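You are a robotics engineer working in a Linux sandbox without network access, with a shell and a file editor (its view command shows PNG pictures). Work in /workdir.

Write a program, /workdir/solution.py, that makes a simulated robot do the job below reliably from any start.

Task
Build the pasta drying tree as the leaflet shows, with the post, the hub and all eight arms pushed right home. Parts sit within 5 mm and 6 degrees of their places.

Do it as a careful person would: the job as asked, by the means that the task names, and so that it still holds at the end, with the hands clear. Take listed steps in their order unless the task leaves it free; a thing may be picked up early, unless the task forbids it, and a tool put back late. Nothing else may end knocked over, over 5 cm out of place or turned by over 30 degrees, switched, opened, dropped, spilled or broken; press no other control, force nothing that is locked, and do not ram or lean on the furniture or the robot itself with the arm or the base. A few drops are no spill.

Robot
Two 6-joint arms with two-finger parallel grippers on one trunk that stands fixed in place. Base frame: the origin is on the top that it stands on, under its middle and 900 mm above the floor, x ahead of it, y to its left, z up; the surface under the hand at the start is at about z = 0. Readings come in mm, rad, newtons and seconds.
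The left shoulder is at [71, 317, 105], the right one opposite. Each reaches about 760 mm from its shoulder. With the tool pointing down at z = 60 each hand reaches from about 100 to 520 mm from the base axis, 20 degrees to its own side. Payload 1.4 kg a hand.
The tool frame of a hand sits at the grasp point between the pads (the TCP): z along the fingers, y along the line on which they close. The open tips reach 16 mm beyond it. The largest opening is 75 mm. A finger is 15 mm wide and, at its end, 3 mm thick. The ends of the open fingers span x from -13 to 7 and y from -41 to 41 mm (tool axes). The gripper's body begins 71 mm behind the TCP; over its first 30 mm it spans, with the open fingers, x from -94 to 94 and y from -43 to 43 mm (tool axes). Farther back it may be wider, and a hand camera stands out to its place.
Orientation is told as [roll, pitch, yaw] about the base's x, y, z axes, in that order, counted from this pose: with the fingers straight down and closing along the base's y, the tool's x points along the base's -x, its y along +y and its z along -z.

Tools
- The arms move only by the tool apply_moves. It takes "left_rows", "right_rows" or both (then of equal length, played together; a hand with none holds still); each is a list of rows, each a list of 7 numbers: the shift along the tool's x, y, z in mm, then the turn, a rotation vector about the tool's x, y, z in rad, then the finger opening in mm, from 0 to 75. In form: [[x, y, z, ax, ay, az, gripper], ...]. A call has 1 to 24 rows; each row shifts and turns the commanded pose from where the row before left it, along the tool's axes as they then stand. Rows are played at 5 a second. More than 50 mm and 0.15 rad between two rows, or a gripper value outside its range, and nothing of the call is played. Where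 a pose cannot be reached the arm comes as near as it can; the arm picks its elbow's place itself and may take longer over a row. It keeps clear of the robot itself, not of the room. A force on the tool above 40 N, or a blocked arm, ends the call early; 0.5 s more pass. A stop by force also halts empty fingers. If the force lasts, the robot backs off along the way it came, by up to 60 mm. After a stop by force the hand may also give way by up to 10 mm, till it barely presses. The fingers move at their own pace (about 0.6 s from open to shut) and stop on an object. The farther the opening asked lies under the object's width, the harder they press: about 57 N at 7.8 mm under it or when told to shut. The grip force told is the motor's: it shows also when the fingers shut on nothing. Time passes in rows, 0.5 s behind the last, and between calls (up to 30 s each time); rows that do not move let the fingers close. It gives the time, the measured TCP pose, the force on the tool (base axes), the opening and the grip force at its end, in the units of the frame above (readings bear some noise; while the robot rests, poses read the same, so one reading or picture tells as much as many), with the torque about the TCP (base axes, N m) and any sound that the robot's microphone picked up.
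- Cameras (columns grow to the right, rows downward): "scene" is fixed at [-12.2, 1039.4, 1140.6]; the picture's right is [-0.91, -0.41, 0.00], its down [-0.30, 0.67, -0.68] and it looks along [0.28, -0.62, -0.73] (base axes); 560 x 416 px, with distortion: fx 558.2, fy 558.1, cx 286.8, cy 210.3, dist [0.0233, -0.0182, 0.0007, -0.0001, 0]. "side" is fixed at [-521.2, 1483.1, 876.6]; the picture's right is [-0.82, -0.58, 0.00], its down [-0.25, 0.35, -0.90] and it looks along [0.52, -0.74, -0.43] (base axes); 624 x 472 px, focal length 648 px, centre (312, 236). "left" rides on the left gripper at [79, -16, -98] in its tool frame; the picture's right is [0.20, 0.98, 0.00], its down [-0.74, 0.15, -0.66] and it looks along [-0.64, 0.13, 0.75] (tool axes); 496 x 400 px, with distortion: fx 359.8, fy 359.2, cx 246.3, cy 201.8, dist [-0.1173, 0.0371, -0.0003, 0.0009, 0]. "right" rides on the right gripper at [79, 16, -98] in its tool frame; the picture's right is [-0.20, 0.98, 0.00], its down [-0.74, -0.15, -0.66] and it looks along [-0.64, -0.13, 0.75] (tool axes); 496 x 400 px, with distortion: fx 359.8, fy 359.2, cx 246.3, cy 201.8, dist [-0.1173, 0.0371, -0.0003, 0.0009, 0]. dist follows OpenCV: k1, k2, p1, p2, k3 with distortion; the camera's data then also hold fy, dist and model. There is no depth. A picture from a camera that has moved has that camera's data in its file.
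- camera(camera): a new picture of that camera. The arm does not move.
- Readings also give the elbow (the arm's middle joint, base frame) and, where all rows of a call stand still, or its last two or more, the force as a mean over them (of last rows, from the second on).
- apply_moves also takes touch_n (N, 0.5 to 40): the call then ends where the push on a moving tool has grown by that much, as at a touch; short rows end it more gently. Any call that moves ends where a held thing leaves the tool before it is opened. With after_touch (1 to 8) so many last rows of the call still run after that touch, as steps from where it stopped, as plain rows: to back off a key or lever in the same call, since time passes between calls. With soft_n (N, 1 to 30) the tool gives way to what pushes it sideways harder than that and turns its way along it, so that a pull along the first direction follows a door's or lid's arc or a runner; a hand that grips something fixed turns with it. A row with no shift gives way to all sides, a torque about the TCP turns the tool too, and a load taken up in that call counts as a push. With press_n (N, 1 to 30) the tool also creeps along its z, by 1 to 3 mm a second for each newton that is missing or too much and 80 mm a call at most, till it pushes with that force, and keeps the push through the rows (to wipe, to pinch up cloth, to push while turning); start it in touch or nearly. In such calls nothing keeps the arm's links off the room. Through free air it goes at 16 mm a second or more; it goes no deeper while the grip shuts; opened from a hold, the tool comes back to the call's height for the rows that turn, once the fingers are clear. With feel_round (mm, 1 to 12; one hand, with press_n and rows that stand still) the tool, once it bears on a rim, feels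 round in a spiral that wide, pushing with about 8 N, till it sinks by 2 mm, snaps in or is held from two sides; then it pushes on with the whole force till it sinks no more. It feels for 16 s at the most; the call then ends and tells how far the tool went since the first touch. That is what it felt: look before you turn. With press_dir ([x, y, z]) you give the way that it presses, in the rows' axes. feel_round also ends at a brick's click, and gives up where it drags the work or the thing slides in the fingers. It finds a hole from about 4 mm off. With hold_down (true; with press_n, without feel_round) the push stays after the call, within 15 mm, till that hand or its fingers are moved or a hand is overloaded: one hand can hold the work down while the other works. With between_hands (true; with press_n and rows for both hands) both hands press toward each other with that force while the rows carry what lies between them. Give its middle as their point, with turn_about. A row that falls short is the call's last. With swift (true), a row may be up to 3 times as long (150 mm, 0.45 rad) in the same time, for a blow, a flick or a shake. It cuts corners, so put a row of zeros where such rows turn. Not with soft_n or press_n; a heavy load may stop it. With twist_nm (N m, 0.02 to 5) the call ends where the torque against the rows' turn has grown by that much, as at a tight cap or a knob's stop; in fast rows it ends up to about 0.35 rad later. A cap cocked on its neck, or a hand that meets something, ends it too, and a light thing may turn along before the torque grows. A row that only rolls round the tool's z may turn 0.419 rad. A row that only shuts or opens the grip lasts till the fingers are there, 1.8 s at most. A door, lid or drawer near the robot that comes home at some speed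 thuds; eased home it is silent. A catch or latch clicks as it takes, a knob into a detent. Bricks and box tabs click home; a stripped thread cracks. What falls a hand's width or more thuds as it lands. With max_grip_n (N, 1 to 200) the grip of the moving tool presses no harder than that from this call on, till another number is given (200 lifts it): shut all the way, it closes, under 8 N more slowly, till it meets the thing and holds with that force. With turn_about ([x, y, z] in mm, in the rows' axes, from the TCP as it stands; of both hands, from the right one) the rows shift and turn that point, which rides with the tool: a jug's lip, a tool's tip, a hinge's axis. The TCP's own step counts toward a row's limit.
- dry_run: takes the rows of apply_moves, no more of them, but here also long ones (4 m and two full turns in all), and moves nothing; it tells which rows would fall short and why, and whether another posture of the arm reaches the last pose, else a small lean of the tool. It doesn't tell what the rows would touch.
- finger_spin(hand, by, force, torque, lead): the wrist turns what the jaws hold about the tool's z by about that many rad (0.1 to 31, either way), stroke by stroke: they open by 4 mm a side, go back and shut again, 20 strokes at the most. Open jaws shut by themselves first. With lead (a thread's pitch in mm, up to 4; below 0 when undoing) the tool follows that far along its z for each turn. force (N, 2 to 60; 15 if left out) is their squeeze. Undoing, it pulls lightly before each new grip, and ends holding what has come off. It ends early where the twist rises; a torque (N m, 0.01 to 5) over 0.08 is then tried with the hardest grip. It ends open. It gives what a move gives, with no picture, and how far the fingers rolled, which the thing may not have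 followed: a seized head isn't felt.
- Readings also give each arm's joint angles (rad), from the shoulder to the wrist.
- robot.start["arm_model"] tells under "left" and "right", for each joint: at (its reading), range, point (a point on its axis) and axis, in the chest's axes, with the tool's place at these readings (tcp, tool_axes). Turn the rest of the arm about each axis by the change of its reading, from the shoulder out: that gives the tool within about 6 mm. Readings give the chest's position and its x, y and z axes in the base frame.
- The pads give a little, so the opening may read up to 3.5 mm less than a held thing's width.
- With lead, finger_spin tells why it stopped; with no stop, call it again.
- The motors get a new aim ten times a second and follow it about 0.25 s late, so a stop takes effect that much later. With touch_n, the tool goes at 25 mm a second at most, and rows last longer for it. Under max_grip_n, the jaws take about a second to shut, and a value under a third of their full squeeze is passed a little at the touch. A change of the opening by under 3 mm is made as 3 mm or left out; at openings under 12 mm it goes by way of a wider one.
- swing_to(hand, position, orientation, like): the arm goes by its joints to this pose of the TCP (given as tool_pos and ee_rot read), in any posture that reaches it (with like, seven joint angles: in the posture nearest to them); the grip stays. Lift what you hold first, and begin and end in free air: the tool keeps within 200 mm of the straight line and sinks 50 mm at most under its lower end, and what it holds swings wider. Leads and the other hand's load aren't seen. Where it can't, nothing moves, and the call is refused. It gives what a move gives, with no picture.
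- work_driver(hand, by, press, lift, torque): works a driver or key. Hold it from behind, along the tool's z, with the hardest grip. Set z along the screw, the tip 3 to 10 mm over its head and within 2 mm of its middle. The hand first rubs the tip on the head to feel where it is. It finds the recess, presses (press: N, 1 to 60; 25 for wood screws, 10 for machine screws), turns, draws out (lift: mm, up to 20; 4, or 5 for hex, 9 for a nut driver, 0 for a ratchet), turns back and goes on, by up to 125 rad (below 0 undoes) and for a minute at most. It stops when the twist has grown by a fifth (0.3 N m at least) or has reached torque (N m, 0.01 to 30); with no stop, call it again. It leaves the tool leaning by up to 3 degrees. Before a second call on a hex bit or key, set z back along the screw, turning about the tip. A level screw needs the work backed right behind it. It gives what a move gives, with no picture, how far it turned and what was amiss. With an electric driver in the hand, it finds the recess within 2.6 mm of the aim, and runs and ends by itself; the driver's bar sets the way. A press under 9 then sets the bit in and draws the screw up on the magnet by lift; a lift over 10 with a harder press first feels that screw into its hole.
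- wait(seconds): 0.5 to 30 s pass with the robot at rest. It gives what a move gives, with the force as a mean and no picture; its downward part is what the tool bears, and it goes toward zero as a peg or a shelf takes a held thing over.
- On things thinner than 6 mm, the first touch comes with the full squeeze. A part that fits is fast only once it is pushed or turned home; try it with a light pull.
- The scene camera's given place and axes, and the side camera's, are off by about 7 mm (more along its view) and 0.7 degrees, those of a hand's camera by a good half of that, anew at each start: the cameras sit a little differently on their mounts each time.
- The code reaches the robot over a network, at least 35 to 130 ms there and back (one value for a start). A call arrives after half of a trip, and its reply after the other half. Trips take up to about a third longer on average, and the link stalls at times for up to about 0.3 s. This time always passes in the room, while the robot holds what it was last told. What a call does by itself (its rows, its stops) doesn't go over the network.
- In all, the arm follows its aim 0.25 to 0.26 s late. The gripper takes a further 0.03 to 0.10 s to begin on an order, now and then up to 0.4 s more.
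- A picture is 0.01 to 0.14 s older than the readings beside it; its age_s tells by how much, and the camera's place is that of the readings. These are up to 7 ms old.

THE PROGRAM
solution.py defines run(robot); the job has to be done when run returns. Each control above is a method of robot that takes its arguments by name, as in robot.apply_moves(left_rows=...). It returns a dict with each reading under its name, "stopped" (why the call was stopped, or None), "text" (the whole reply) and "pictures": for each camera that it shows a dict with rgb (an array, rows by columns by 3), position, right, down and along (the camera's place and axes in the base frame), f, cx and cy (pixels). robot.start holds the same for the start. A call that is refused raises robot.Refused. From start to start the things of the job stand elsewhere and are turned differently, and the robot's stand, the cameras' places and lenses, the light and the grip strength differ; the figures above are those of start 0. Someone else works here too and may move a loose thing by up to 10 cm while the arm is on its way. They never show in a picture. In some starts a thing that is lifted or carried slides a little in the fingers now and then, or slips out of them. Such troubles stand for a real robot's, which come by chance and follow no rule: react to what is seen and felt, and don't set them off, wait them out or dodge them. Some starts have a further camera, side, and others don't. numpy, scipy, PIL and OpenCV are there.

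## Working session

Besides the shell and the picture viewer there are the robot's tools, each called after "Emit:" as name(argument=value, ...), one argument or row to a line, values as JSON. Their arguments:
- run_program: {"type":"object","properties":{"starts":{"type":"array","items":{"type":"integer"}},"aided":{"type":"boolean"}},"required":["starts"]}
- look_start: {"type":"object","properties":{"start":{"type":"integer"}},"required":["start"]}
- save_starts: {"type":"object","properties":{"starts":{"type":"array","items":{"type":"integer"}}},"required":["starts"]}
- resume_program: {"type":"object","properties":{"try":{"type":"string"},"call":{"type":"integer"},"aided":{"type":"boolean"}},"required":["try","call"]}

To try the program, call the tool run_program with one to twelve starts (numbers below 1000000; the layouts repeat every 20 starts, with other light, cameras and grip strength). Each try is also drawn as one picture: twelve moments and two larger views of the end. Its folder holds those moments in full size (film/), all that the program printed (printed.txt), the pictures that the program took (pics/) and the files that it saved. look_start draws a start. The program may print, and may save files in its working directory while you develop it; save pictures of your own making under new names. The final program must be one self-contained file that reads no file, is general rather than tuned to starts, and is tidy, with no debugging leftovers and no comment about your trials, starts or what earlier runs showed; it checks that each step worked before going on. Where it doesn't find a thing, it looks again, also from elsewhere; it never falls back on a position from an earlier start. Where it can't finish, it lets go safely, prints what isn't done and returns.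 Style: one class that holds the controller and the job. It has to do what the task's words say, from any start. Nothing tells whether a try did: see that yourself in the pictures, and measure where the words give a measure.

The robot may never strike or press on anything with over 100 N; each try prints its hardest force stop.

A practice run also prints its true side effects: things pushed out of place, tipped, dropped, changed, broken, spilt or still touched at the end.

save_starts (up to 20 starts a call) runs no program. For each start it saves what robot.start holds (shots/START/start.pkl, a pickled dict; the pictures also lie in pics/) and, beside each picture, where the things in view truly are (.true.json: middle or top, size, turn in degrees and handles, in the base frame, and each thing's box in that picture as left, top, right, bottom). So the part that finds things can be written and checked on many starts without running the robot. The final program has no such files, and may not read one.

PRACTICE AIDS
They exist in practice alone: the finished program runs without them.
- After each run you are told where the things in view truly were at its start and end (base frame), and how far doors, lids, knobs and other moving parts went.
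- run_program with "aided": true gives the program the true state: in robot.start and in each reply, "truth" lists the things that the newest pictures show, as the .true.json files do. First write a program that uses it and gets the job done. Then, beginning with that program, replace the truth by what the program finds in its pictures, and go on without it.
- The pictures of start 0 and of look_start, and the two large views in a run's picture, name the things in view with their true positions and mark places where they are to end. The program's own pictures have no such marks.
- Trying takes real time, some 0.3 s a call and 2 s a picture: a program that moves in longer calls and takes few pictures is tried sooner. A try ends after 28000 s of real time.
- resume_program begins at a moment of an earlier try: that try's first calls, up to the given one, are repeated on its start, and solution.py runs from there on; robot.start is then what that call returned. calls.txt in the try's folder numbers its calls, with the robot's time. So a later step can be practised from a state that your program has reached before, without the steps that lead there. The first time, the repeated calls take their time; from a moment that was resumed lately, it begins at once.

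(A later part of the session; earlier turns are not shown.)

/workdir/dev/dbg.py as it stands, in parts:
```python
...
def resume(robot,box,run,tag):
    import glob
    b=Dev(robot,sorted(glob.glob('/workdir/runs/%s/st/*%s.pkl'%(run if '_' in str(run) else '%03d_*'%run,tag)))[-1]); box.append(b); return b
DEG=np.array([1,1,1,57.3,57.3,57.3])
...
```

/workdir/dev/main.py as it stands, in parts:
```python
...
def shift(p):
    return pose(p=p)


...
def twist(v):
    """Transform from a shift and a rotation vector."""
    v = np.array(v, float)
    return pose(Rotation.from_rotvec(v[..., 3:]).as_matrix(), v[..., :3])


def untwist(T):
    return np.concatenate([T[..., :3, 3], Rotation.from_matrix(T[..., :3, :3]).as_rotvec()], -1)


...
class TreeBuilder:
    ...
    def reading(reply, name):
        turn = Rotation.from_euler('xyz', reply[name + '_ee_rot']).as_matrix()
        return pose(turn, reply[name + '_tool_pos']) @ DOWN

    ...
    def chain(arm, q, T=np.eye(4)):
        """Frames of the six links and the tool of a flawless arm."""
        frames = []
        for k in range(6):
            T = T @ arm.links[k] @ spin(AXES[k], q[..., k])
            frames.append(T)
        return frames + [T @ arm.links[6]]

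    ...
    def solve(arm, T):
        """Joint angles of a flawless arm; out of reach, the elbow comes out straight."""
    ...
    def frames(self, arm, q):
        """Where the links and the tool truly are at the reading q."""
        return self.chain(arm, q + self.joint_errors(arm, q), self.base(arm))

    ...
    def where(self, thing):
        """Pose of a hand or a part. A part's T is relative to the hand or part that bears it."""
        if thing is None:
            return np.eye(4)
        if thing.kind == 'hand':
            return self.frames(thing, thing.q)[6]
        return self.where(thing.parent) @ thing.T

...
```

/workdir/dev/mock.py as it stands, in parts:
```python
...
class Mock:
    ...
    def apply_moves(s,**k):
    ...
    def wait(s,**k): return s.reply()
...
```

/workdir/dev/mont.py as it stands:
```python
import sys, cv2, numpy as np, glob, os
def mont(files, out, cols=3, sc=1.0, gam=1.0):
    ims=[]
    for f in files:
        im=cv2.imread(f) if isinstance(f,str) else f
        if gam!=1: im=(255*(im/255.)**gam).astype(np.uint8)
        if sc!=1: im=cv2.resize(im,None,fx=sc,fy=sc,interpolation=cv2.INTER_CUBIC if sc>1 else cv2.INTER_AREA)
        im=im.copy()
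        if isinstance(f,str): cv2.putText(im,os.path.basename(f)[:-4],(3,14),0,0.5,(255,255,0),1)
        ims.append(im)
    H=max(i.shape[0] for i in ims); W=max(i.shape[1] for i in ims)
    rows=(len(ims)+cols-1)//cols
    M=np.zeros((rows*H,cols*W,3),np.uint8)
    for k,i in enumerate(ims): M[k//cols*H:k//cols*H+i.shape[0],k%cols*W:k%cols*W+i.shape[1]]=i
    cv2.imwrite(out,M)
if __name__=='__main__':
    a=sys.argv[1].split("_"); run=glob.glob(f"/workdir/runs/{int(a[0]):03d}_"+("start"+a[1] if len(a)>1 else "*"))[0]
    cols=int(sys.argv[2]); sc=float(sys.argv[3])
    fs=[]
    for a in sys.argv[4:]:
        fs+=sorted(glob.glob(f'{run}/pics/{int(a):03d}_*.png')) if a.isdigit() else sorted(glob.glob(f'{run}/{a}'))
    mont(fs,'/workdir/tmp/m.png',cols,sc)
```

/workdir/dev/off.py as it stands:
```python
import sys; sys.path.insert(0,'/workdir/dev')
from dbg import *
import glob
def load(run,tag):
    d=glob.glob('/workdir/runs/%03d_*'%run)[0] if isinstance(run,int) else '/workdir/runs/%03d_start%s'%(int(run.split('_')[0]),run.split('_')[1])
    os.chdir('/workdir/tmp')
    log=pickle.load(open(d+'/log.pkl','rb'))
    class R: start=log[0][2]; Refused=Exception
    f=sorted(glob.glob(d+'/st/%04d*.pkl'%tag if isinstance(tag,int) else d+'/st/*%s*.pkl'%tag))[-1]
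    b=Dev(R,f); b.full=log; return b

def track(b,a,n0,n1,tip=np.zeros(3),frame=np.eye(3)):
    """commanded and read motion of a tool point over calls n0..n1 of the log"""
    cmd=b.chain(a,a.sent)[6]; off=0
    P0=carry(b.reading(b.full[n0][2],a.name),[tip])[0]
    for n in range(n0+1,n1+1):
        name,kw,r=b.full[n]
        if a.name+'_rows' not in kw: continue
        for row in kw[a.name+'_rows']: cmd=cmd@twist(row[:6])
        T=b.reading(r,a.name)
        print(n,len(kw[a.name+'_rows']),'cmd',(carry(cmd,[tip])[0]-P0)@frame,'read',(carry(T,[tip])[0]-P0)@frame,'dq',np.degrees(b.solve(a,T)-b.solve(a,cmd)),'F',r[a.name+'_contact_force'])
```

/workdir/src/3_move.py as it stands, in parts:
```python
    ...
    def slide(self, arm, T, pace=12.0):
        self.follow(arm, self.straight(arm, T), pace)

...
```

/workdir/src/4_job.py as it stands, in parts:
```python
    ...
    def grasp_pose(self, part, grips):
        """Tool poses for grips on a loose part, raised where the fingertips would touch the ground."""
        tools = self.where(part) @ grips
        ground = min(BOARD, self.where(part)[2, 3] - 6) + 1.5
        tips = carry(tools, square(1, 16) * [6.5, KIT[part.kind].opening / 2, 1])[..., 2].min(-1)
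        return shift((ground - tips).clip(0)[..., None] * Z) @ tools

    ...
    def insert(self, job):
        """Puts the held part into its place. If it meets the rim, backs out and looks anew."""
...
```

View /workdir/tmp/m.png

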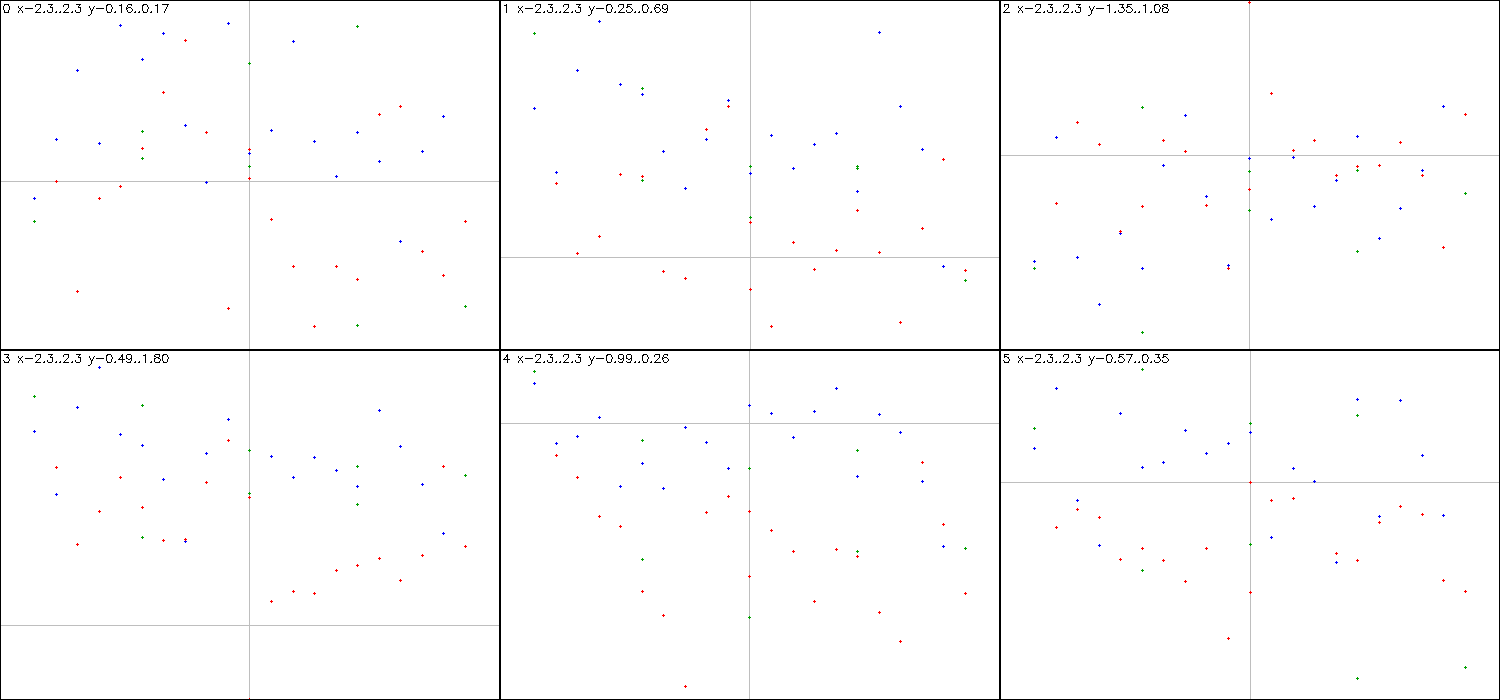

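```bash
cd /workdir/dev; cat > fr3.py <<'E'
from fr1 import *
c0,out=pickle.load(open('/workdir/runs/025_start8/fr.pkl','rb'))
J=np.array([o[3] for o in out])[:,JOINTS]; Q=np.array([o[2] for o in out]); C=np.array([o[1] for o in out])
sg=np.sign([np.corrcoef(J[:,j],Q[:,j])[0,1] for j in range(6)]); J=J*sg; J+=(Q-J).mean(0)
print(sg,'joint reading - solve(pose) sd',np.degrees((J-Q).std(0)))
b=load('24_8',57); a=b.right
TC,TQ=b.chain(a,C)[6],b.chain(a,Q)[6]
d=untwist(inv(TC)@TQ)*DEG
for k in range(0,41): print(np.degrees(C[k,0]-c0[0]).round(1),np.degrees(Q[k]-c0),np.degrees(J[k]-c0),d[k])
E
python fr3.py
```

```text
[ 1.  1.  1.  1. -1.  1.] joint reading - solve(pose) sd [0.04 0.06 0.1  0.1  0.07 0.05]
0.0 [ 0.03 -0.08  1.06 -0.48 -0.32  0.  ] [ 0.   -0.13  1.01 -0.47 -0.32  0.01] [ 5.37 -0.49  1.92  0.18  0.49  0.24]
0.2 [ 0.16  0.02  0.63  0.36 -0.19  0.15] [ 0.23 -0.01  0.6   0.22 -0.2   0.24] [ 2.59 -0.66 -0.57  0.33  0.43  0.17]
0.4 [ 0.32  0.44  0.43  0.62 -0.06  0.36] [ 0.29  0.39  0.55  0.62 -0.09  0.41] [ 1.78 -1.81 -0.23  0.46  0.35  0.14]
0.6 [ 0.46  0.57  0.7   0.81 -0.04  0.6 ] [0.4  0.62 0.72 0.9  0.03 0.64] [ 1.89 -2.62 -0.77  0.7   0.38  0.2 ]
0.8 [0.72 0.82 0.66 1.16 0.35 0.61] [0.69 0.79 0.72 1.13 0.43 0.64] [ 0.87 -1.76 -0.8   0.47  0.3  -0.03]
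1.0 [0.91 1.13 0.92 1.39 0.52 0.8 ] [0.92 1.08 0.83 1.42 0.49 0.81] [ 2.24 -2.11 -0.12  0.47  0.47  0.06]
1.2 [1.26 1.22 1.13 1.64 0.52 1.09] [1.21 1.19 1.12 1.59 0.6  1.1 ] [ 1.55 -0.98 -0.22  0.53  0.47  0.06]
1.4 [1.47 1.23 1.49 1.69 0.61 1.34] [1.49 1.19 1.52 1.59 0.6  1.33] [ 0.87 -0.9  -0.9   0.66  0.35  0.01]
1.6 [1.53 1.68 1.46 2.06 1.46 1.51] [1.61 1.71 1.41 1.99 1.4  1.5 ] [ 1.43 -0.69 -0.39  0.12  0.36  0.16]
1.8 [1.71 2.06 1.16 2.84 1.44 1.54] [1.72 2.11 1.12 2.91 1.4  1.5 ] [ 1.49 -1.48 -0.83  0.32  0.62  0.14]
2.0 [1.96 1.97 2.28 2.51 1.39 1.71] [1.89 1.99 2.09 2.62 1.4  1.73] [ 4.04 -1.54 -0.24  0.5   0.75  0.14]
1.8 [1.86 1.78 2.14 2.4  1.36 1.71] [1.84 1.88 1.92 2.62 1.4  1.73] [4.66 0.05 0.32 0.22 0.86 0.37]
1.6 [1.63 1.89 1.49 2.52 1.39 1.67] [1.61 1.88 1.41 2.62 1.4  1.61] [ 4.76  0.15  0.95 -0.02  0.96  0.64]
1.4 [1.34 1.81 1.03 2.57 1.36 1.61] [1.32 1.82 1.12 2.51 1.4  1.61] [ 4.65  0.03  0.63 -0.13  1.01  0.88]
1.2 [1.22 1.81 0.62 2.61 1.23 1.11] [1.21 1.71 0.72 2.51 1.17 1.1 ] [ 5.36  0.47  1.54 -0.32  1.19  0.66]
1.0 [1.05 1.18 1.13 1.91 0.81 1.22] [1.03 1.08 1.23 1.93 1.   1.1 ] [ 5.6   0.86  0.83 -0.08  1.06  0.83]
0.8 [0.8  1.13 0.62 1.81 0.92 0.59] [0.8  1.19 0.55 1.93 1.   0.64] [ 4.79  0.77  0.98 -0.35  0.95  0.4 ]
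0.6 [0.64 0.9  0.24 1.7  0.64 0.6 ] [0.63 0.9  0.32 1.59 0.72 0.64] [ 3.63  1.1   0.51 -0.28  0.86  0.53]
0.4 [0.53 0.64 0.38 1.37 0.35 0.44] [0.52 0.62 0.43 1.3  0.32 0.52] [ 5.04  1.83  1.21 -0.31  1.01  0.6 ]
0.2 [ 0.25  0.53 -0.24  1.31  0.23  0.05] [ 0.23  0.5  -0.2   1.3   0.2   0.12] [ 3.23  1.    0.52 -0.28  0.82  0.34]
0.0 [ 0.03  0.23 -0.02  0.87  0.06  0.13] [0.   0.22 0.03 0.79 0.03 0.12] [ 4.62  1.24  0.82 -0.3   0.88  0.66]
-0.2 [-0.05  0.22 -0.96  1.15 -0.36 -0.1 ] [ 0.    0.22 -0.77  1.02 -0.37 -0.11] [ 2.55  1.51  0.63 -0.19  0.89  0.55]
-0.4 [-0.4  -0.08 -0.68  0.73 -0.47 -0.32] [-0.4  -0.01 -0.77  0.73 -0.37 -0.39] [ 4.56  0.66  0.55 -0.18  0.99  0.66]
-0.6 [-0.55 -0.41 -0.33 -0.05 -0.62 -0.47] [-0.57 -0.53 -0.25 -0.07 -0.6  -0.51] [ 5.33  1.16  1.45 -0.25  0.85  0.62]
-0.8 [-0.66 -0.52 -0.87  0.16 -1.04 -0.75] [-0.68 -0.53 -0.89  0.22 -1.12 -0.79] [ 5.1   1.42  1.36 -0.16  1.04  0.58]
-1.0 [-0.88 -0.56 -1.79  0.18 -1.15 -0.96] [-0.86 -0.53 -1.86  0.33 -1.12 -0.97] [ 1.93  0.99  0.68 -0.15  0.73  0.41]
-1.2 [-1.05 -0.73 -1.74  0.05 -1.43 -1.02] [-1.09 -0.7  -1.86  0.22 -1.52 -1.08] [ 4.21  1.44  1.37 -0.19  1.04  0.7 ]
-1.4 [-1.36 -0.77 -2.43  0.29 -1.38 -1.57] [-1.26 -0.82 -2.26  0.22 -1.52 -1.48] [ 3.62  0.88  0.76 -0.35  1.08  0.45]
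-1.6 [-1.49 -1.1  -2.31 -0.17 -1.65 -1.65] [-1.49 -0.99 -2.49 -0.07 -1.69 -1.71] [ 3.93  1.48  1.03 -0.34  1.04  0.51]
-1.8 [-1.76 -1.57 -1.68 -0.94 -1.87 -1.55] [-1.77 -1.62 -1.69 -0.87 -1.8  -1.6 ] [ 5.84  1.39  1.13 -0.25  1.04  0.82]
-2.0 [-2.02 -1.6  -2.73 -0.73 -1.86 -1.91] [-2.   -1.5  -2.78 -0.7  -1.8  -2.  ] [ 2.47  0.98  0.11 -0.35  0.76  0.54]
-1.8 [-1.8  -1.6  -2.13 -0.77 -1.92 -1.92] [-1.77 -1.5  -2.26 -0.7  -1.98 -2.  ] [ 3.07  0.5  -0.17 -0.1   0.79  0.31]
-1.6 [-1.7  -1.59 -1.38 -1.07 -1.79 -1.67] [-1.66 -1.5  -1.57 -0.87 -1.8  -1.71] [ 4.01 -0.57 -0.28  0.11  0.7   0.33]
-1.4 [-1.42 -1.34 -1.33 -0.66 -1.73 -1.49] [-1.37 -1.27 -1.4  -0.59 -1.8  -1.48] [ 4.01 -0.12 -0.15  0.14  0.83  0.34]
-1.2 [-1.2  -0.98 -1.73 -0.23 -1.57 -1.4 ] [-1.2  -1.1  -1.57 -0.41 -1.69 -1.37] [ 1.79 -0.64 -0.43  0.21  0.66  0.12]
-1.0 [-0.97 -0.78 -1.35 -0.23 -1.61 -1.17] [-0.97 -0.82 -1.29 -0.3  -1.69 -1.2 ] [ 2.37 -1.09  0.08  0.41  0.69  0.13]
-0.8 [-0.72 -0.84 -0.7  -0.24 -1.49 -1.  ] [-0.68 -0.82 -0.66 -0.19 -1.58 -0.97] [ 2.88 -0.49 -0.22  0.45  0.7   0.07]
-0.6 [-0.47 -0.65 -0.57 -0.04 -1.55 -0.86] [-0.46 -0.59 -0.6  -0.07 -1.52 -0.91] [ 2.33 -0.84 -0.35  0.67  0.69 -0.04]
-0.4 [-0.35 -0.05 -0.75  0.54 -0.72 -0.57] [-0.4  -0.01 -0.77  0.62 -0.72 -0.68] [ 3.71 -0.17  0.85  0.07  0.86  0.28]
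-0.2 [-0.32  0.21 -0.98  1.01 -0.46 -0.61] [-0.28  0.1  -0.89  0.79 -0.49 -0.56] [ 2.26 -1.67 -0.44  0.19  0.76  0.05]
0.0 [ 0.    0.1  -0.24  0.84 -0.55 -0.29] [-0.05  0.1  -0.25  0.79 -0.37 -0.28] [ 2.48 -0.95 -0.55  0.39  0.72  0.06]
```

```bash
cd /workdir; cat > solution.py <<'E'
import sys; sys.path.insert(0,'/workdir/dev')
from dbg import *
@guard
def run(robot,box):
    b=resume(robot,box,'024_start8','0057'); a=b.right
    b.slide(a,shift([0,-60,70])@b.where(a))
    cmd=[b.chain(a,a.sent)[6]]
    def show(tag,r):
        T=b.reading(r,'right'); print(tag,untwist(inv(cmd[0])@T)*DEG,np.degrees(b.solve(a,T)-b.solve(a,cmd[0])),r['time_s'])
    def mv(tag,rows,**k):
        for x in rows: cmd[0]=cmd[0]@twist(x)
        show(tag,b.robot.apply_moves(right_rows=[list(map(float,x))+[0] for x in rows],**k))
    z=lambda d:[0,0,d,0,0,0]
    for k in range(6): mv('zero',[z(0)]*2)
    for k in range(8): mv('0.3',[z(.3),z(0)])
    for k in range(8): mv('1',[z(1),z(0)])
    for k in range(8): mv('3',[z(3),z(0)])
    for k in range(6):
        mv('-3 long',[z(-3)]+[z(0)]*5); show('   wait',b.robot.wait(seconds=1))
    for k in range(8): mv('-3 slow',[z(-.4)]*8)
    for k in range(8): mv('3 norest',[z(3)])
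    for k in range(6): mv('touch',[z(-3)],touch_n=30)
E
```

```text
(no output)
```

Emit:
resume_program(
  try="024_start8",
  call=57,
)

```text
start 8: the program ran to its end; ended at 252 s after 65 calls; force stops 0; side effects: drier post is still touched; picture: runs/026_start8/film.png
truly, at the start (base frame, mm): drying tree post middle [310.0, 120.0, 20.0], turned -90.0 degrees; drying tree hub middle [404.0, 416.0, 38.0], turned 28.0 degrees; drying arm middle [370.0, 494.0, 24.0], turned -90.0 degrees; drying arm middle [370.0, 538.0, 24.0], turned -90.0 degrees; drying arm middle [370.0, 582.0, 24.0], turned -90.0 degrees; drying arm middle [370.0, 626.0, 24.0], turned -90.0 degrees; drying arm middle [370.0, 44.0, 24.0], turned -90.0 degrees; drying arm middle [370.0, 0.0, 24.0], turned -90.0 degrees; drying arm middle [370.0, -44.0, 24.0], turned -90.0 degrees; drying arm middle [370.0, -88.0, 24.0], turned -90.0 degrees; pasta dough piece middle [270.0, -310.0, 8.0], turned 100.0 degrees; salad spinner lid middle [608.0, -170.0, 143.0], turned to -0.0 degrees (shut 0.0, open 100.0); spinner basket middle [610.0, -170.0, 57.0], turned to 0.0 degrees (shut 0.0, open 360.0); salad spinner middle [619.0, -170.0, 70.0], turned -90.0 degrees; salad spinner crank middle [657.0, -170.0, 184.0], turned to 0.0 degrees (shut 0.0, open 360.0); bean cup middle [239.0, 849.0, 35.0], turned 120.0 degrees
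truly, at the end (base frame, mm): drying tree post middle [277.0, 207.0, 252.0], turned -179.0 degrees; drying tree hub middle [404.0, 416.0, 38.0], turned 28.0 degrees; drying arm middle [370.0, 494.0, 24.0], turned -90.0 degrees; drying arm middle [370.0, 538.0, 24.0], turned -90.0 degrees; drying arm middle [370.0, 582.0, 24.0], turned -90.0 degrees; drying arm middle [370.0, 626.0, 24.0], turned -90.0 degrees; drying arm middle [370.0, 44.0, 24.0], turned -90.0 degrees; drying arm middle [370.0, 0.0, 24.0], turned -90.0 degrees; drying arm middle [370.0, -44.0, 24.0], turned -90.0 degrees; drying arm middle [370.0, -88.0, 24.0], turned -90.0 degrees; drying tree foot middle [275.0, 270.0, 21.0], turned -90.0 degrees; green pastry board middle [315.0, 270.0, 12.0], turned -90.0 degrees; drying tree leaflet middle [590.0, 350.0, 133.0], turned -90.0 degrees
truly, parts that move: salad spinner lid turns from 0 (shut) to 100 (open) degrees: -0 at the start, -0 to -0 on the way, -0 at the end; spinner basket turns from 0 (shut) to 360 (open) degrees: 0 at the start, 0 to 0 on the way, 0 at the end; salad spinner crank turns from 0 (shut) to 360 (open) degrees: 0 at the start, 0 to 0 on the way, 0 at the end
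real 53 s, cpu 1 s
```

```bash
cd /workdir; cat runs/026_start8/out.txt
```

```text
zero [ 4.76 -1.07  1.62  0.22  0.6   0.32] [-0.02  0.14  0.49 -0.   -0.34  0.  ] 173.9
zero [ 4.61 -1.06  1.45  0.22  0.6   0.32] [-0.02  0.13  0.45  0.05 -0.34 -0.  ] 174.9
zero [ 4.52 -1.06  1.41  0.22  0.6   0.32] [-0.02  0.14  0.41  0.07 -0.34 -0.  ] 175.9
zero [ 4.43 -1.06  1.38  0.34  0.6   0.32] [ 0.01  0.09  0.47  0.02 -0.48  0.03] 176.9
zero [ 4.34 -1.16  1.34  0.23  0.6   0.28] [-0.03  0.16  0.33  0.13 -0.34 -0.05] 177.9
zero [ 4.25 -1.16  1.3   0.23  0.6   0.28] [-0.03  0.17  0.3   0.16 -0.34 -0.05] 178.9
0.3 [ 3.67 -1.46  0.54  0.23  0.6   0.28] [-0.1   0.18  0.09  0.38 -0.28 -0.08] 179.9
0.3 [ 3.25 -0.48  0.76  0.18  0.49  0.23] [ 0.01  0.05  0.3   0.15 -0.3  -0.01] 180.9
0.3 [ 3.16 -0.48  0.42  0.18  0.49  0.23] [-0.01  0.    0.31  0.19 -0.28 -0.02] 181.9
0.3 [ 3.07 -0.48  0.08  0.18  0.49  0.23] [-0.03 -0.04  0.32  0.23 -0.27 -0.03] 182.9
0.3 [ 3.2  -0.78 -0.28  0.18  0.49  0.23] [-0.09 -0.08  0.37  0.23 -0.21 -0.06] 183.9
0.3 [ 3.2  -0.78 -0.58  0.18  0.49  0.23] [-0.11 -0.13  0.42  0.24 -0.19 -0.07] 184.9
0.3 [ 2.73 -0.3  -0.52  0.14  0.49  0.17] [-0.05 -0.1   0.28  0.35 -0.21 -0.11] 185.9
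0.3 [ 2.64 -0.3  -0.85  0.14  0.49  0.17] [-0.07 -0.15  0.29  0.39 -0.19 -0.12] 186.9
1 [ 3.02 -0.44 -0.41  0.07  0.49  0.19] [-0.09 -0.08  0.31  0.32 -0.11 -0.12] 187.9
1 [ 2.45 -0.46 -0.78  0.03  0.37  0.13] [-0.12 -0.13  0.32  0.25 -0.01 -0.14] 188.9
1 [ 3.12 -0.59 -0.76  0.02  0.49  0.17] [-0.14 -0.1   0.33  0.35 -0.01 -0.18] 189.9
1 [ 2.28 -0.82 -1.02  0.04  0.43  0.08] [-0.16 -0.05  0.1   0.47  0.   -0.24] 190.9
1 [ 2.24 -0.34 -1.38 -0.07  0.43  0.04] [-0.16 -0.13  0.16  0.51  0.11 -0.29] 191.9
1 [ 2.83  0.92 -0.91 -0.3   0.49  0.04] [-0.07 -0.17  0.33  0.49  0.24 -0.31] 192.9
1 [ 3.77  1.38 -0.22 -0.26  0.72  0.13] [ 0.04 -0.08  0.28  0.67  0.05 -0.29] 193.9
1 [ 2.53  0.66 -1.09 -0.24  0.49  0.02] [-0.08 -0.15  0.23  0.56  0.19 -0.33] 194.9
3 [ 2.78  0.75 -0.43 -0.33  0.6  -0.07] [-0.04  0.06 -0.07  0.78  0.22 -0.47] 195.9
3 [ 2.26  0.73  0.02 -0.1   0.6   0.19] [ 0.05  0.14 -0.24  0.79 -0.09 -0.13] 197.0
3 [ 2.81  0.45 -0.07 -0.11  0.72  0.24] [ 0.01  0.19 -0.31  0.94 -0.07 -0.16] 198.0
3 [ 3.01  0.56 -0.07 -0.22  0.72  0.24] [-0.02  0.2  -0.29  0.95  0.07 -0.19] 199.0
3 [ 2.1   0.05 -0.01 -0.15  0.6   0.17] [-0.04  0.3  -0.54  0.95  0.04 -0.19] 200.0
3 [ 2.07 -0.42 -0.77 -0.09  0.6   0.17] [-0.12  0.21 -0.47  0.99  0.06 -0.22] 201.0
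3 [ 1.98 -0.03 -0.34 -0.04  0.6   0.21] [-0.03  0.22 -0.47  0.93 -0.06 -0.13] 201.9
3 [ 2.58  0.5  -0.82 -0.11  0.72  0.24] [-0.03  0.09 -0.27  1.02 -0.03 -0.17] 203.0
-3 long [ 3.61 -1.06  1.24  0.04  0.77  0.35] [-0.05  0.55 -0.61  0.92 -0.17 -0.08] 204.8
   wait [ 3.64 -1.05  1.15 -0.07  0.77  0.35] [-0.09  0.58 -0.67  0.99 -0.02 -0.12] 206.3
-3 long [ 3.89 -0.79  2.21  0.08  0.89  0.44] [ 0.05  0.74 -0.84  1.05 -0.32 -0.  ] 208.1
   wait [ 3.83 -0.79  2.08  0.08  0.89  0.44] [ 0.04  0.72 -0.84  1.07 -0.32 -0.01] 209.8
-3 long [ 3.88 -1.46  1.19  0.35  0.89  0.55] [-0.01  0.52 -0.57  0.95 -0.53  0.11] 211.6
   wait [ 3.89 -1.56  1.19  0.35  0.89  0.55] [-0.02  0.53 -0.59  0.96 -0.52  0.1 ] 213.2
-3 long [ 4.3  -1.27  1.56  0.34  0.89  0.59] [ 0.02  0.49 -0.4   0.8  -0.55  0.16] 215.0
   wait [ 4.24 -1.37  1.43  0.34  0.89  0.59] [-0.    0.49 -0.42  0.83 -0.53  0.15] 216.6
-3 long [ 3.86 -0.59  1.61  0.45  0.89  0.63] [ 0.14  0.41 -0.35  0.78 -0.76  0.28] 218.4
   wait [ 4.37 -0.58  1.7   0.44  0.89  0.68] [ 0.12  0.35 -0.14  0.64 -0.74  0.32] 220.0
-3 long [ 4.67 -0.9   2.34  0.42  0.88  0.74] [ 0.11  0.48 -0.2   0.57 -0.71  0.37] 221.8
   wait [ 4.58 -0.91  2.3   0.42  0.88  0.74] [ 0.11  0.48 -0.24  0.6  -0.71  0.37] 223.4
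-3 slow [ 3.94 -1.3   1.99  0.31  0.77  0.74] [ 0.01  0.54 -0.4   0.63 -0.49  0.37] 225.6
-3 slow [ 4.3  -1.33  2.96  0.42  0.77  0.79] [ 0.1   0.61 -0.31  0.43 -0.67  0.46] 227.8
-3 slow [ 2.86 -0.32  1.96  0.43  0.71  0.74] [ 0.18  0.44 -0.42  0.61 -0.74  0.49] 230.0
-3 slow [ 3.96 -1.5   1.89  0.43  0.77  0.74] [ 0.03  0.48 -0.29  0.55 -0.62  0.38] 232.2
-3 slow [ 3.28 -1.09  1.16  0.43  0.71  0.74] [ 0.03  0.34 -0.26  0.59 -0.61  0.41] 234.4
-3 slow [ 4.47 -1.29  1.92  0.42  0.83  0.79] [ 0.04  0.42 -0.13  0.51 -0.64  0.4 ] 236.6
-3 slow [ 3.89 -1.4   1.76  0.42  0.83  0.79] [ 0.03  0.5  -0.38  0.69 -0.63  0.39] 238.8
-3 slow [ 3.72 -1.2   1.88  0.43  0.83  0.74] [ 0.08  0.5  -0.41  0.69 -0.68  0.37] 241.0
3 norest [ 2.76  0.15 -0.06  0.38  0.71  0.68] [ 0.1   0.04 -0.04  0.68 -0.63  0.37] 241.8
3 norest [ 2.5   0.47 -0.56  0.17  0.66  0.59] [ 0.04 -0.01 -0.05  0.74 -0.35  0.25] 242.6
3 norest [ 3.03 -0.02 -0.57 -0.05  0.66  0.54] [-0.1   0.09 -0.1   0.79 -0.02  0.11] 243.4
3 norest [ 3.38  0.48 -0.17 -0.1   0.77  0.53] [-0.03  0.15 -0.18  0.93 -0.06  0.06] 244.2
3 norest [ 4.1   0.42 -0.94 -0.11  0.89  0.53] [-0.09  0.01  0.01  1.02 -0.02 -0.03] 245.1
3 norest [ 4.17  1.4  -0.1  -0.26  0.89  0.44] [ 0.03  0.07  0.02  0.97  0.02 -0.08] 246.0
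3 norest [ 4.32  1.32 -0.24 -0.2   1.    0.44] [ 0.04  0.11 -0.12  1.17 -0.07 -0.12] 246.8
3 norest [ 5.15  1.13 -0.22 -0.32  1.    0.44] [-0.04  0.06  0.12  1.03  0.11 -0.17] 247.6
touch [ 4.83  0.47  1.44 -0.15  1.    0.49] [ 0.05  0.44 -0.34  1.04 -0.13 -0.06] 248.4
touch [ 4.15  0.52  2.66 -0.04  0.89  0.48] [ 0.18  0.6  -0.49  0.85 -0.33  0.07] 249.2
touch [ 2.81 -0.71  2.81  0.2   0.72  0.43] [ 0.15  0.75 -0.81  0.78 -0.5   0.14] 250.0
touch [ 2.45 -1.81  2.17  0.36  0.66  0.5 ] [ 0.04  0.73 -0.87  0.77 -0.54  0.2 ] 250.8
touch [ 2.99 -1.73  3.02  0.46  0.72  0.59] [ 0.12  0.79 -0.78  0.64 -0.72  0.31] 251.6
touch [ 3.42 -1.63  3.07  0.38  0.71  0.68] [ 0.09  0.75 -0.63  0.55 -0.62  0.37] 252.4
```

```bash
cd /workdir; python dev/mont.py 24_8 3 0.62 'ov/025[389].jpg' 'ov/0269.jpg' 'ov/027[34].jpg' 'ov/028[169].jpg'; grep -n -A14 "job rod 8" runs/024_start8/out.txt | cut -c1-150
```

```text
134:job rod 8 [375.67  -2.26  25.1 ] place 8 right [ 5.  0. 36.] [-0.71  0.   -0.71] 0.71 24.9
135-look 208 r foot0:0.5 rod8:1.1 rod9:1.2 rod10:1.8  0.5s
136-look 210 r rod8:0.8 rod9:0.8 rod10:0.9  0.4s
137-look 215 r rod9:0.9 rod10:0.9  0.6s
138-   seat room 69.5933846995205
139-look 220 l post1:2.2 rod7:3.5 rod8:6.0  2.9s
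140-look 221 r foot0:2.0 post1:1.7 hub2:1.9 rod3:1.8 rod4:1.8 rod5:1.9 rod7:2.3 rod8:4.6  2.1s
141-   sight [0.89 0.01 0.45] 0 5.14 [ 3.36  2.2  43.24]
142-look 224 l post1:2.6 hub2:2.5 rod7:2.6 rod9:4.2  0.5s
143-   sight [ 0.12 -0.99  0.03] 0 5.13 [ 3.46  2.7  43.69]
144-look 226 l post1:2.0 hub2:2.2 rod7:3.6 rod8:2.1  0.9s
145-   sight [ 0.63 -0.59  0.51] 1 1.28 [ 0.58  2.71 41.65]
146-look 229 l foot0:2.7 hub2:1.5 rod3:2.3 rod4:2.1 rod5:2.5 rod8:1.7  0.9s
147-   sight [ 0.65  0.02 -0.76] 2 0.52 [ 0.64  2.65 41.68]
148-look 232 l foot0:0.5 hub2:0.4 rod3:0.6 rod4:0.8 rod5:0.6 rod8:0.7  1.1s
```

View /workdir/tmp/m.png

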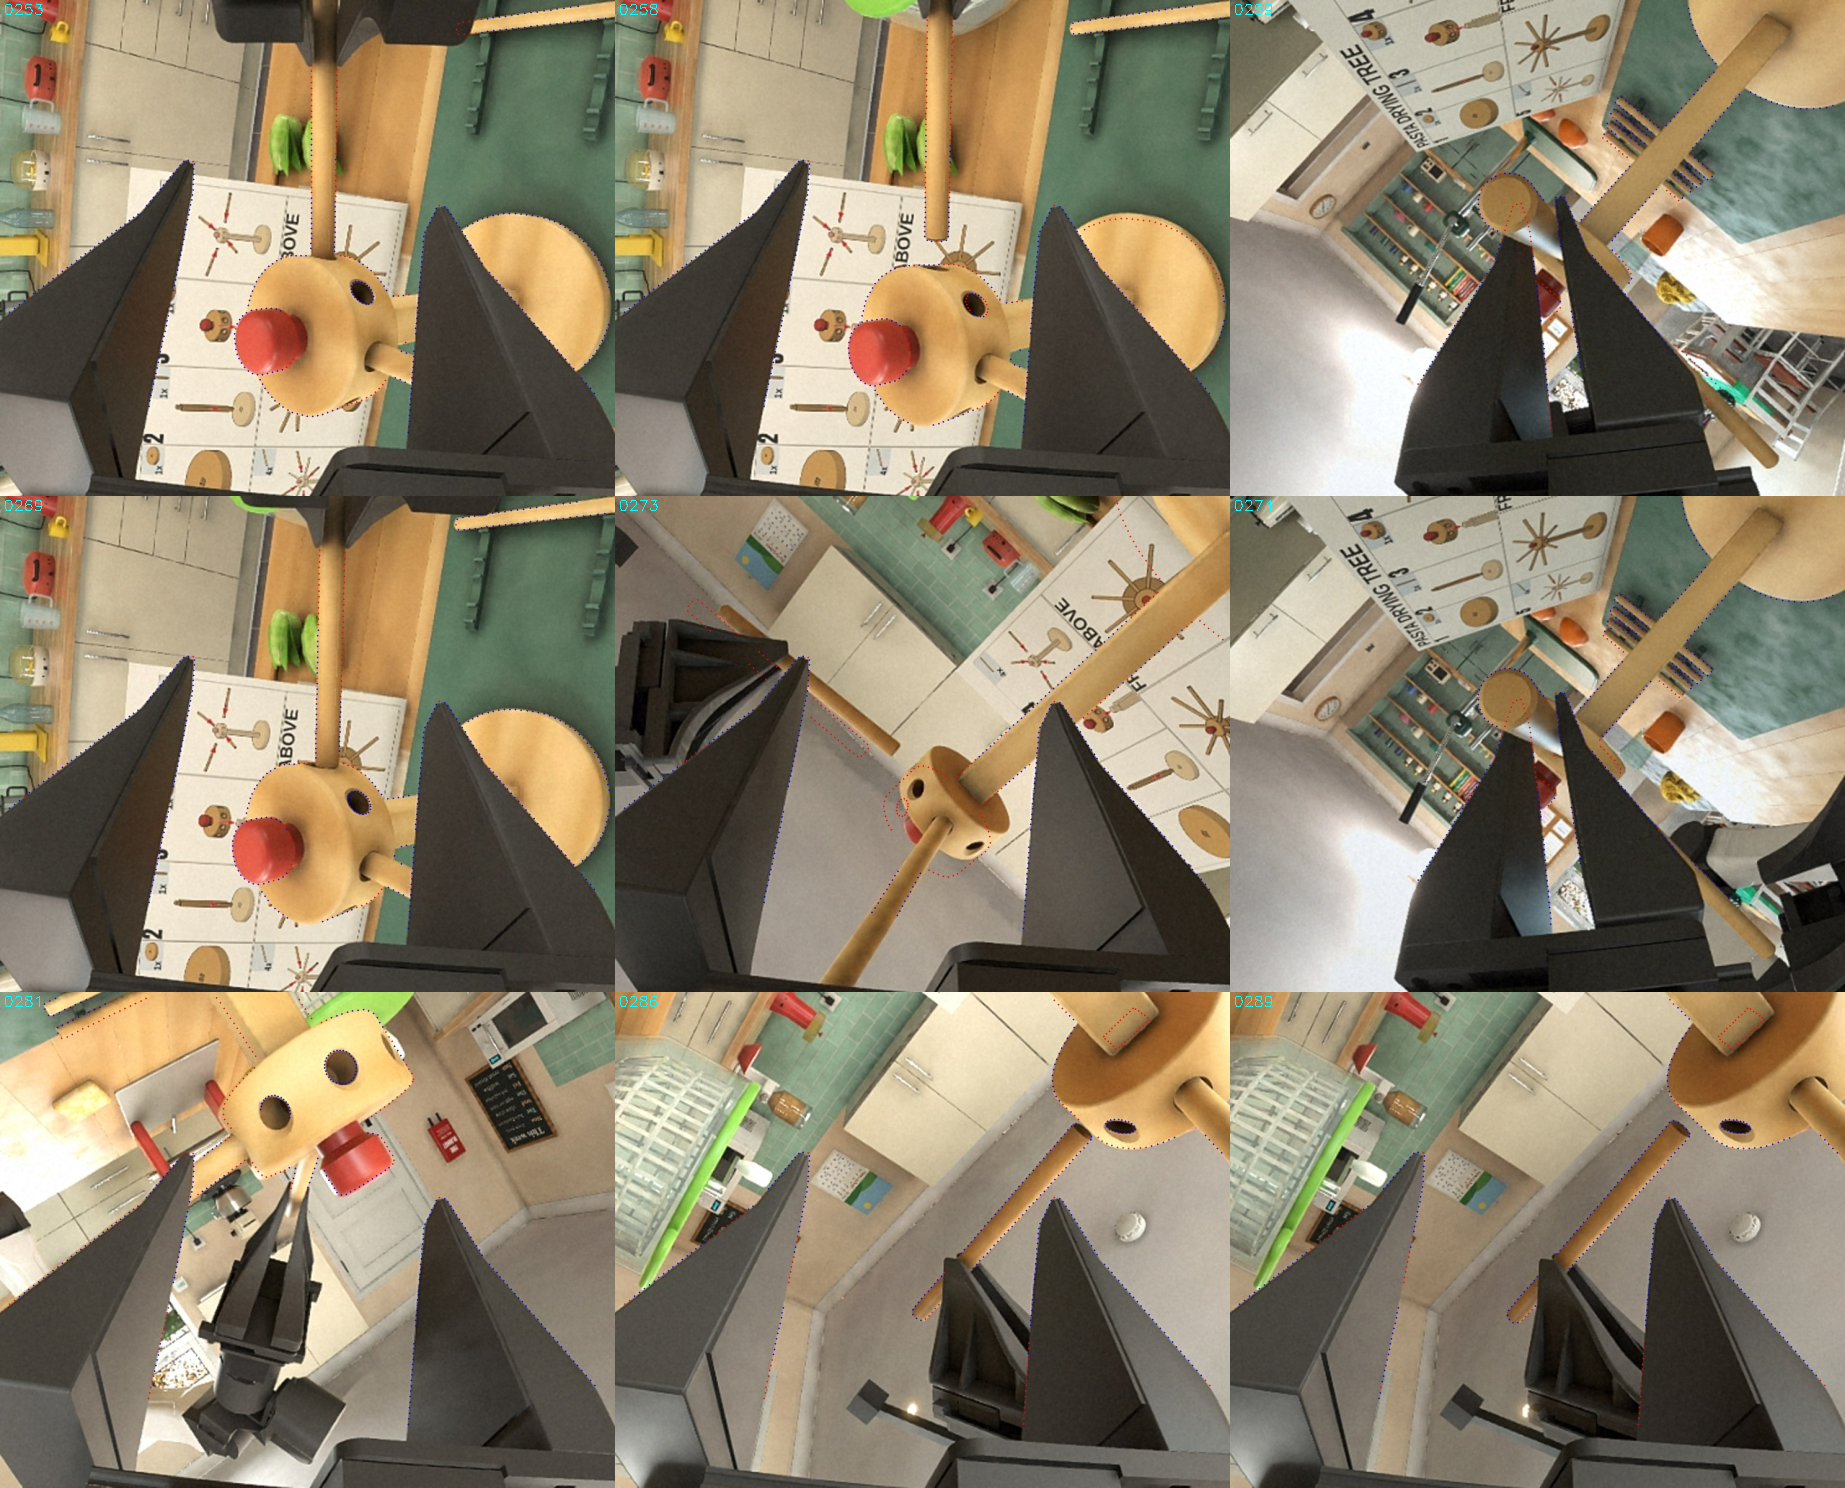

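```bash
cd /workdir; awk '/job rod/{c++} c>=3' runs/024_start8/out.txt | sed -E 's/hub \[[^|]*\| //; s/tilt/t/g' | cut -c1-150 | tail -62 | head -36; cd dev; python - <<'E'
from off import *
b=load('24_8','job')
for n in range(360,390):
    nm,kw,r=b.full[n]
    if nm=='apply_moves': print(n,list(kw)[0],list(kw.values())[0][-1][6],r['left_gripper_width'],r['right_gripper_width'],r['right_finger_force'],r['right_tool_pos'],r['right_contact_force'])
E
```

```text
look 351 l rod3:1.2 rod4:1.3 rod5:1.3  0.4s
Setback: the fingers missed the rod.
== mark 357 job t 814.9
job rod 3 [378.65 492.35  25.14] place 2 left [ 5.  0. 36.] [-0.92  0.    0.38] -0.92 19.8
look 360 l rod3:0.4 rod4:0.4 rod5:0.5 rod6:0.5  0.5s
look 362 l rod3:1.0 rod4:1.0 rod5:1.1  0.4s
Setback: the fingers missed the rod.
== mark 368 job t 834.5
job rod 3 [378.67 492.32  25.11] place 2 left [ 5.  0. 36.] [-0.92  0.    0.38] -0.92 19.8
look 371 l rod3:0.1 rod4:0.2 rod5:0.2 rod6:0.2  0.5s
look 373 l rod3:0.7 rod4:0.7 rod5:0.7  0.4s
Setback: the fingers missed the rod.
== mark 379 job t 853.2
job rod 4 [379.25 536.55  25.19] place 4 left [  5.   0. -12.] [-0.79  0.   -0.61] 0.79 23.2
look 382 l rod3:2.2 rod4:2.3 rod5:2.4 rod6:2.4  0.6s
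look 384 l rod3:0.3 rod4:0.3 rod5:0.3 rod6:0.3  0.4s
look 389 l rod3:1.1 rod4:0.2 rod5:1.1 rod6:1.1  0.8s
   seat room 30.18850316746694
look 395 r foot0:1.0 hub2:0.9 rod4:3.0 rod7:2.3  0.9s
look 396 l post1:1.2 hub2:1.0 rod4:1.2 rod9:1.5 rod10:1.6  0.6s
   sight [ 0.63  0.46 -0.62] 1 0.43 [-2.31  4.93 41.25]
look 400 r post1:1.1 hub2:1.4 rod4:1.6  0.8s
   sight [-0.79  0.61 -0.01] 2 0.33 [-2.06  5.23 41.04]
look 403 r post1:0.1 hub2:0.1 rod4:0.0  0.9s
look 404 l post1:0.3 hub2:0.4 rod4:0.2 rod7:0.3 rod9:0.5 rod10:0.4  0.6s
   ready [-0.14 -0.15 25.14]
         r131.4 dz2 az94 t82 | r103.4 dz-7 az-175 t85 | r103.3 dz-7 az-86 t85
look 408 r post1:0.8 hub2:1.4 rod4:0.7  0.7s
   enter 16.0 [-0.54 -0.79 16.66] [-0.65 -1.31  0.49]
         r120.3 dz0 az94 t81 | r103.3 dz-7 az-176 t85 | r102.3 dz-8 az-86 t85
look 412 r post1:0.5 hub2:0.8 rod4:1.3  0.8s
   enter -1.5 [-0.05 -0.41 -0.65] [-0.65 -0.54  0.49]
         r103.3 dz-3 az94 t82 | r103.4 dz-7 az-175 t85 | r103.3 dz-7 az-86 t85
look 415 r post1:0.3 hub2:0.6 rod4:0.9  0.8s
look 416 l post1:0.8 hub2:0.9 rod4:1.0 rod7:0.9 rod9:0.4 rod10:0.5  0.6s
   left True [-0.28  0.37  0.77] [ 0.41 -2.85  0.01]
361 left_rows 42.0 41.6 33.7 0.1 [80.1, -511.1, 170.2] [-0.5, 0.3, 0.6]
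363 left_rows 42.0 41.6 33.7 0.0 [80.1, -511.1, 170.2] [0.1, 0.0, 0.7]
364 left_rows 42.0 41.6 33.7 0.1 [80.1, -511.1, 170.2] [0.7, 0.1, -0.1]
365 left_rows 0.0 18.8 33.7 0.1 [80.1, -511.1, 170.2] [0.0, -0.5, -0.1]
366 left_rows 42.0 41.6 33.7 0.1 [80.1, -511.1, 170.2] [-0.6, -0.7, -0.8]
367 left_rows 42.0 41.6 33.7 0.0 [80.1, -511.1, 170.2] [0.2, -0.3, 0.3]
369 left_rows 42.0 41.6 33.7 0.0 [80.1, -511.0, 170.2] [-0.7, -0.2, 0.4]
370 left_rows 42.0 41.6 33.7 0.1 [80.1, -511.0, 170.2] [0.5, -1.0, -0.2]
372 left_rows 42.0 41.6 33.7 0.0 [80.1, -511.0, 170.2] [-0.1, 0.5, 0.9]
374 left_rows 42.0 41.6 33.7 0.0 [80.1, -511.0, 170.2] [-0.3, -0.6, -0.6]
375 left_rows 42.0 41.6 33.7 0.2 [80.1, -511.0, 170.2] [-0.2, -0.2, 0.2]
376 left_rows 0.0 18.8 33.7 0.1 [80.1, -511.0, 170.2] [0.5, 0.6, -0.9]
377 left_rows 42.0 41.6 33.7 0.1 [80.1, -511.0, 170.2] [-0.5, 0.2, 0.3]
378 left_rows 42.0 41.6 33.7 0.0 [80.1, -511.0, 170.2] [0.3, 0.0, -0.2]
380 left_rows 42.0 41.6 33.7 0.0 [80.2, -511.0, 170.2] [-0.2, -0.5, -0.3]
381 left_rows 42.0 41.6 33.7 0.0 [80.2, -511.0, 170.2] [-0.5, -0.3, 0.1]
383 left_rows 42.0 41.6 33.7 0.2 [80.2, -511.0, 170.2] [-0.3, 0.5, 0.1]
385 left_rows 42.0 41.6 33.7 0.0 [80.2, -510.9, 170.2] [-0.1, -0.7, 0.2]
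386 left_rows 42.0 41.6 33.7 0.0 [80.2, -510.9, 170.2] [0.3, -0.5, 0.0]
387 left_rows 0.0 10.6 33.7 0.0 [80.2, -510.9, 170.2] [0.3, -0.3, -0.9]
388 left_rows 0.0 10.6 33.7 0.1 [80.2, -510.9, 170.2] [-0.2, 0.8, 0.6]
```

```bash
cd /workdir; python dev/mont.py 24_8 3 0.62 'ov/037[13].jpg' 'ov/0384.jpg'; cd dev; python - <<'E'
from off import *
b=load('24_8',372); a=b.left
for n in range(372,378):
    nm,kw,r=b.full[n]; print(n,r['left_tool_pos'],r['left_ee_rot'],r['left_contact_force'],r['left_finger_force'],r['left_gripper_width'])
p=b.rods[0]; T=b.grasp_pose(p,b.job.grip); print(T, b.where(p)); 
Tt=b.frames(a,b.solve(a,b.reading(b.full[375][2],'left')))[6]; print(untwist(inv(T)@Tt)*DEG)
E
```

```text
372 [403.2, 482.4, 59.0] [-0.037, -0.361, -0.002] [0.9, 1.3, 0.8] 0.1 41.6Traceback (most recent call last):
  File "<stdin>", line 4, in <module>
KeyError: 'left_tool_pos'
```

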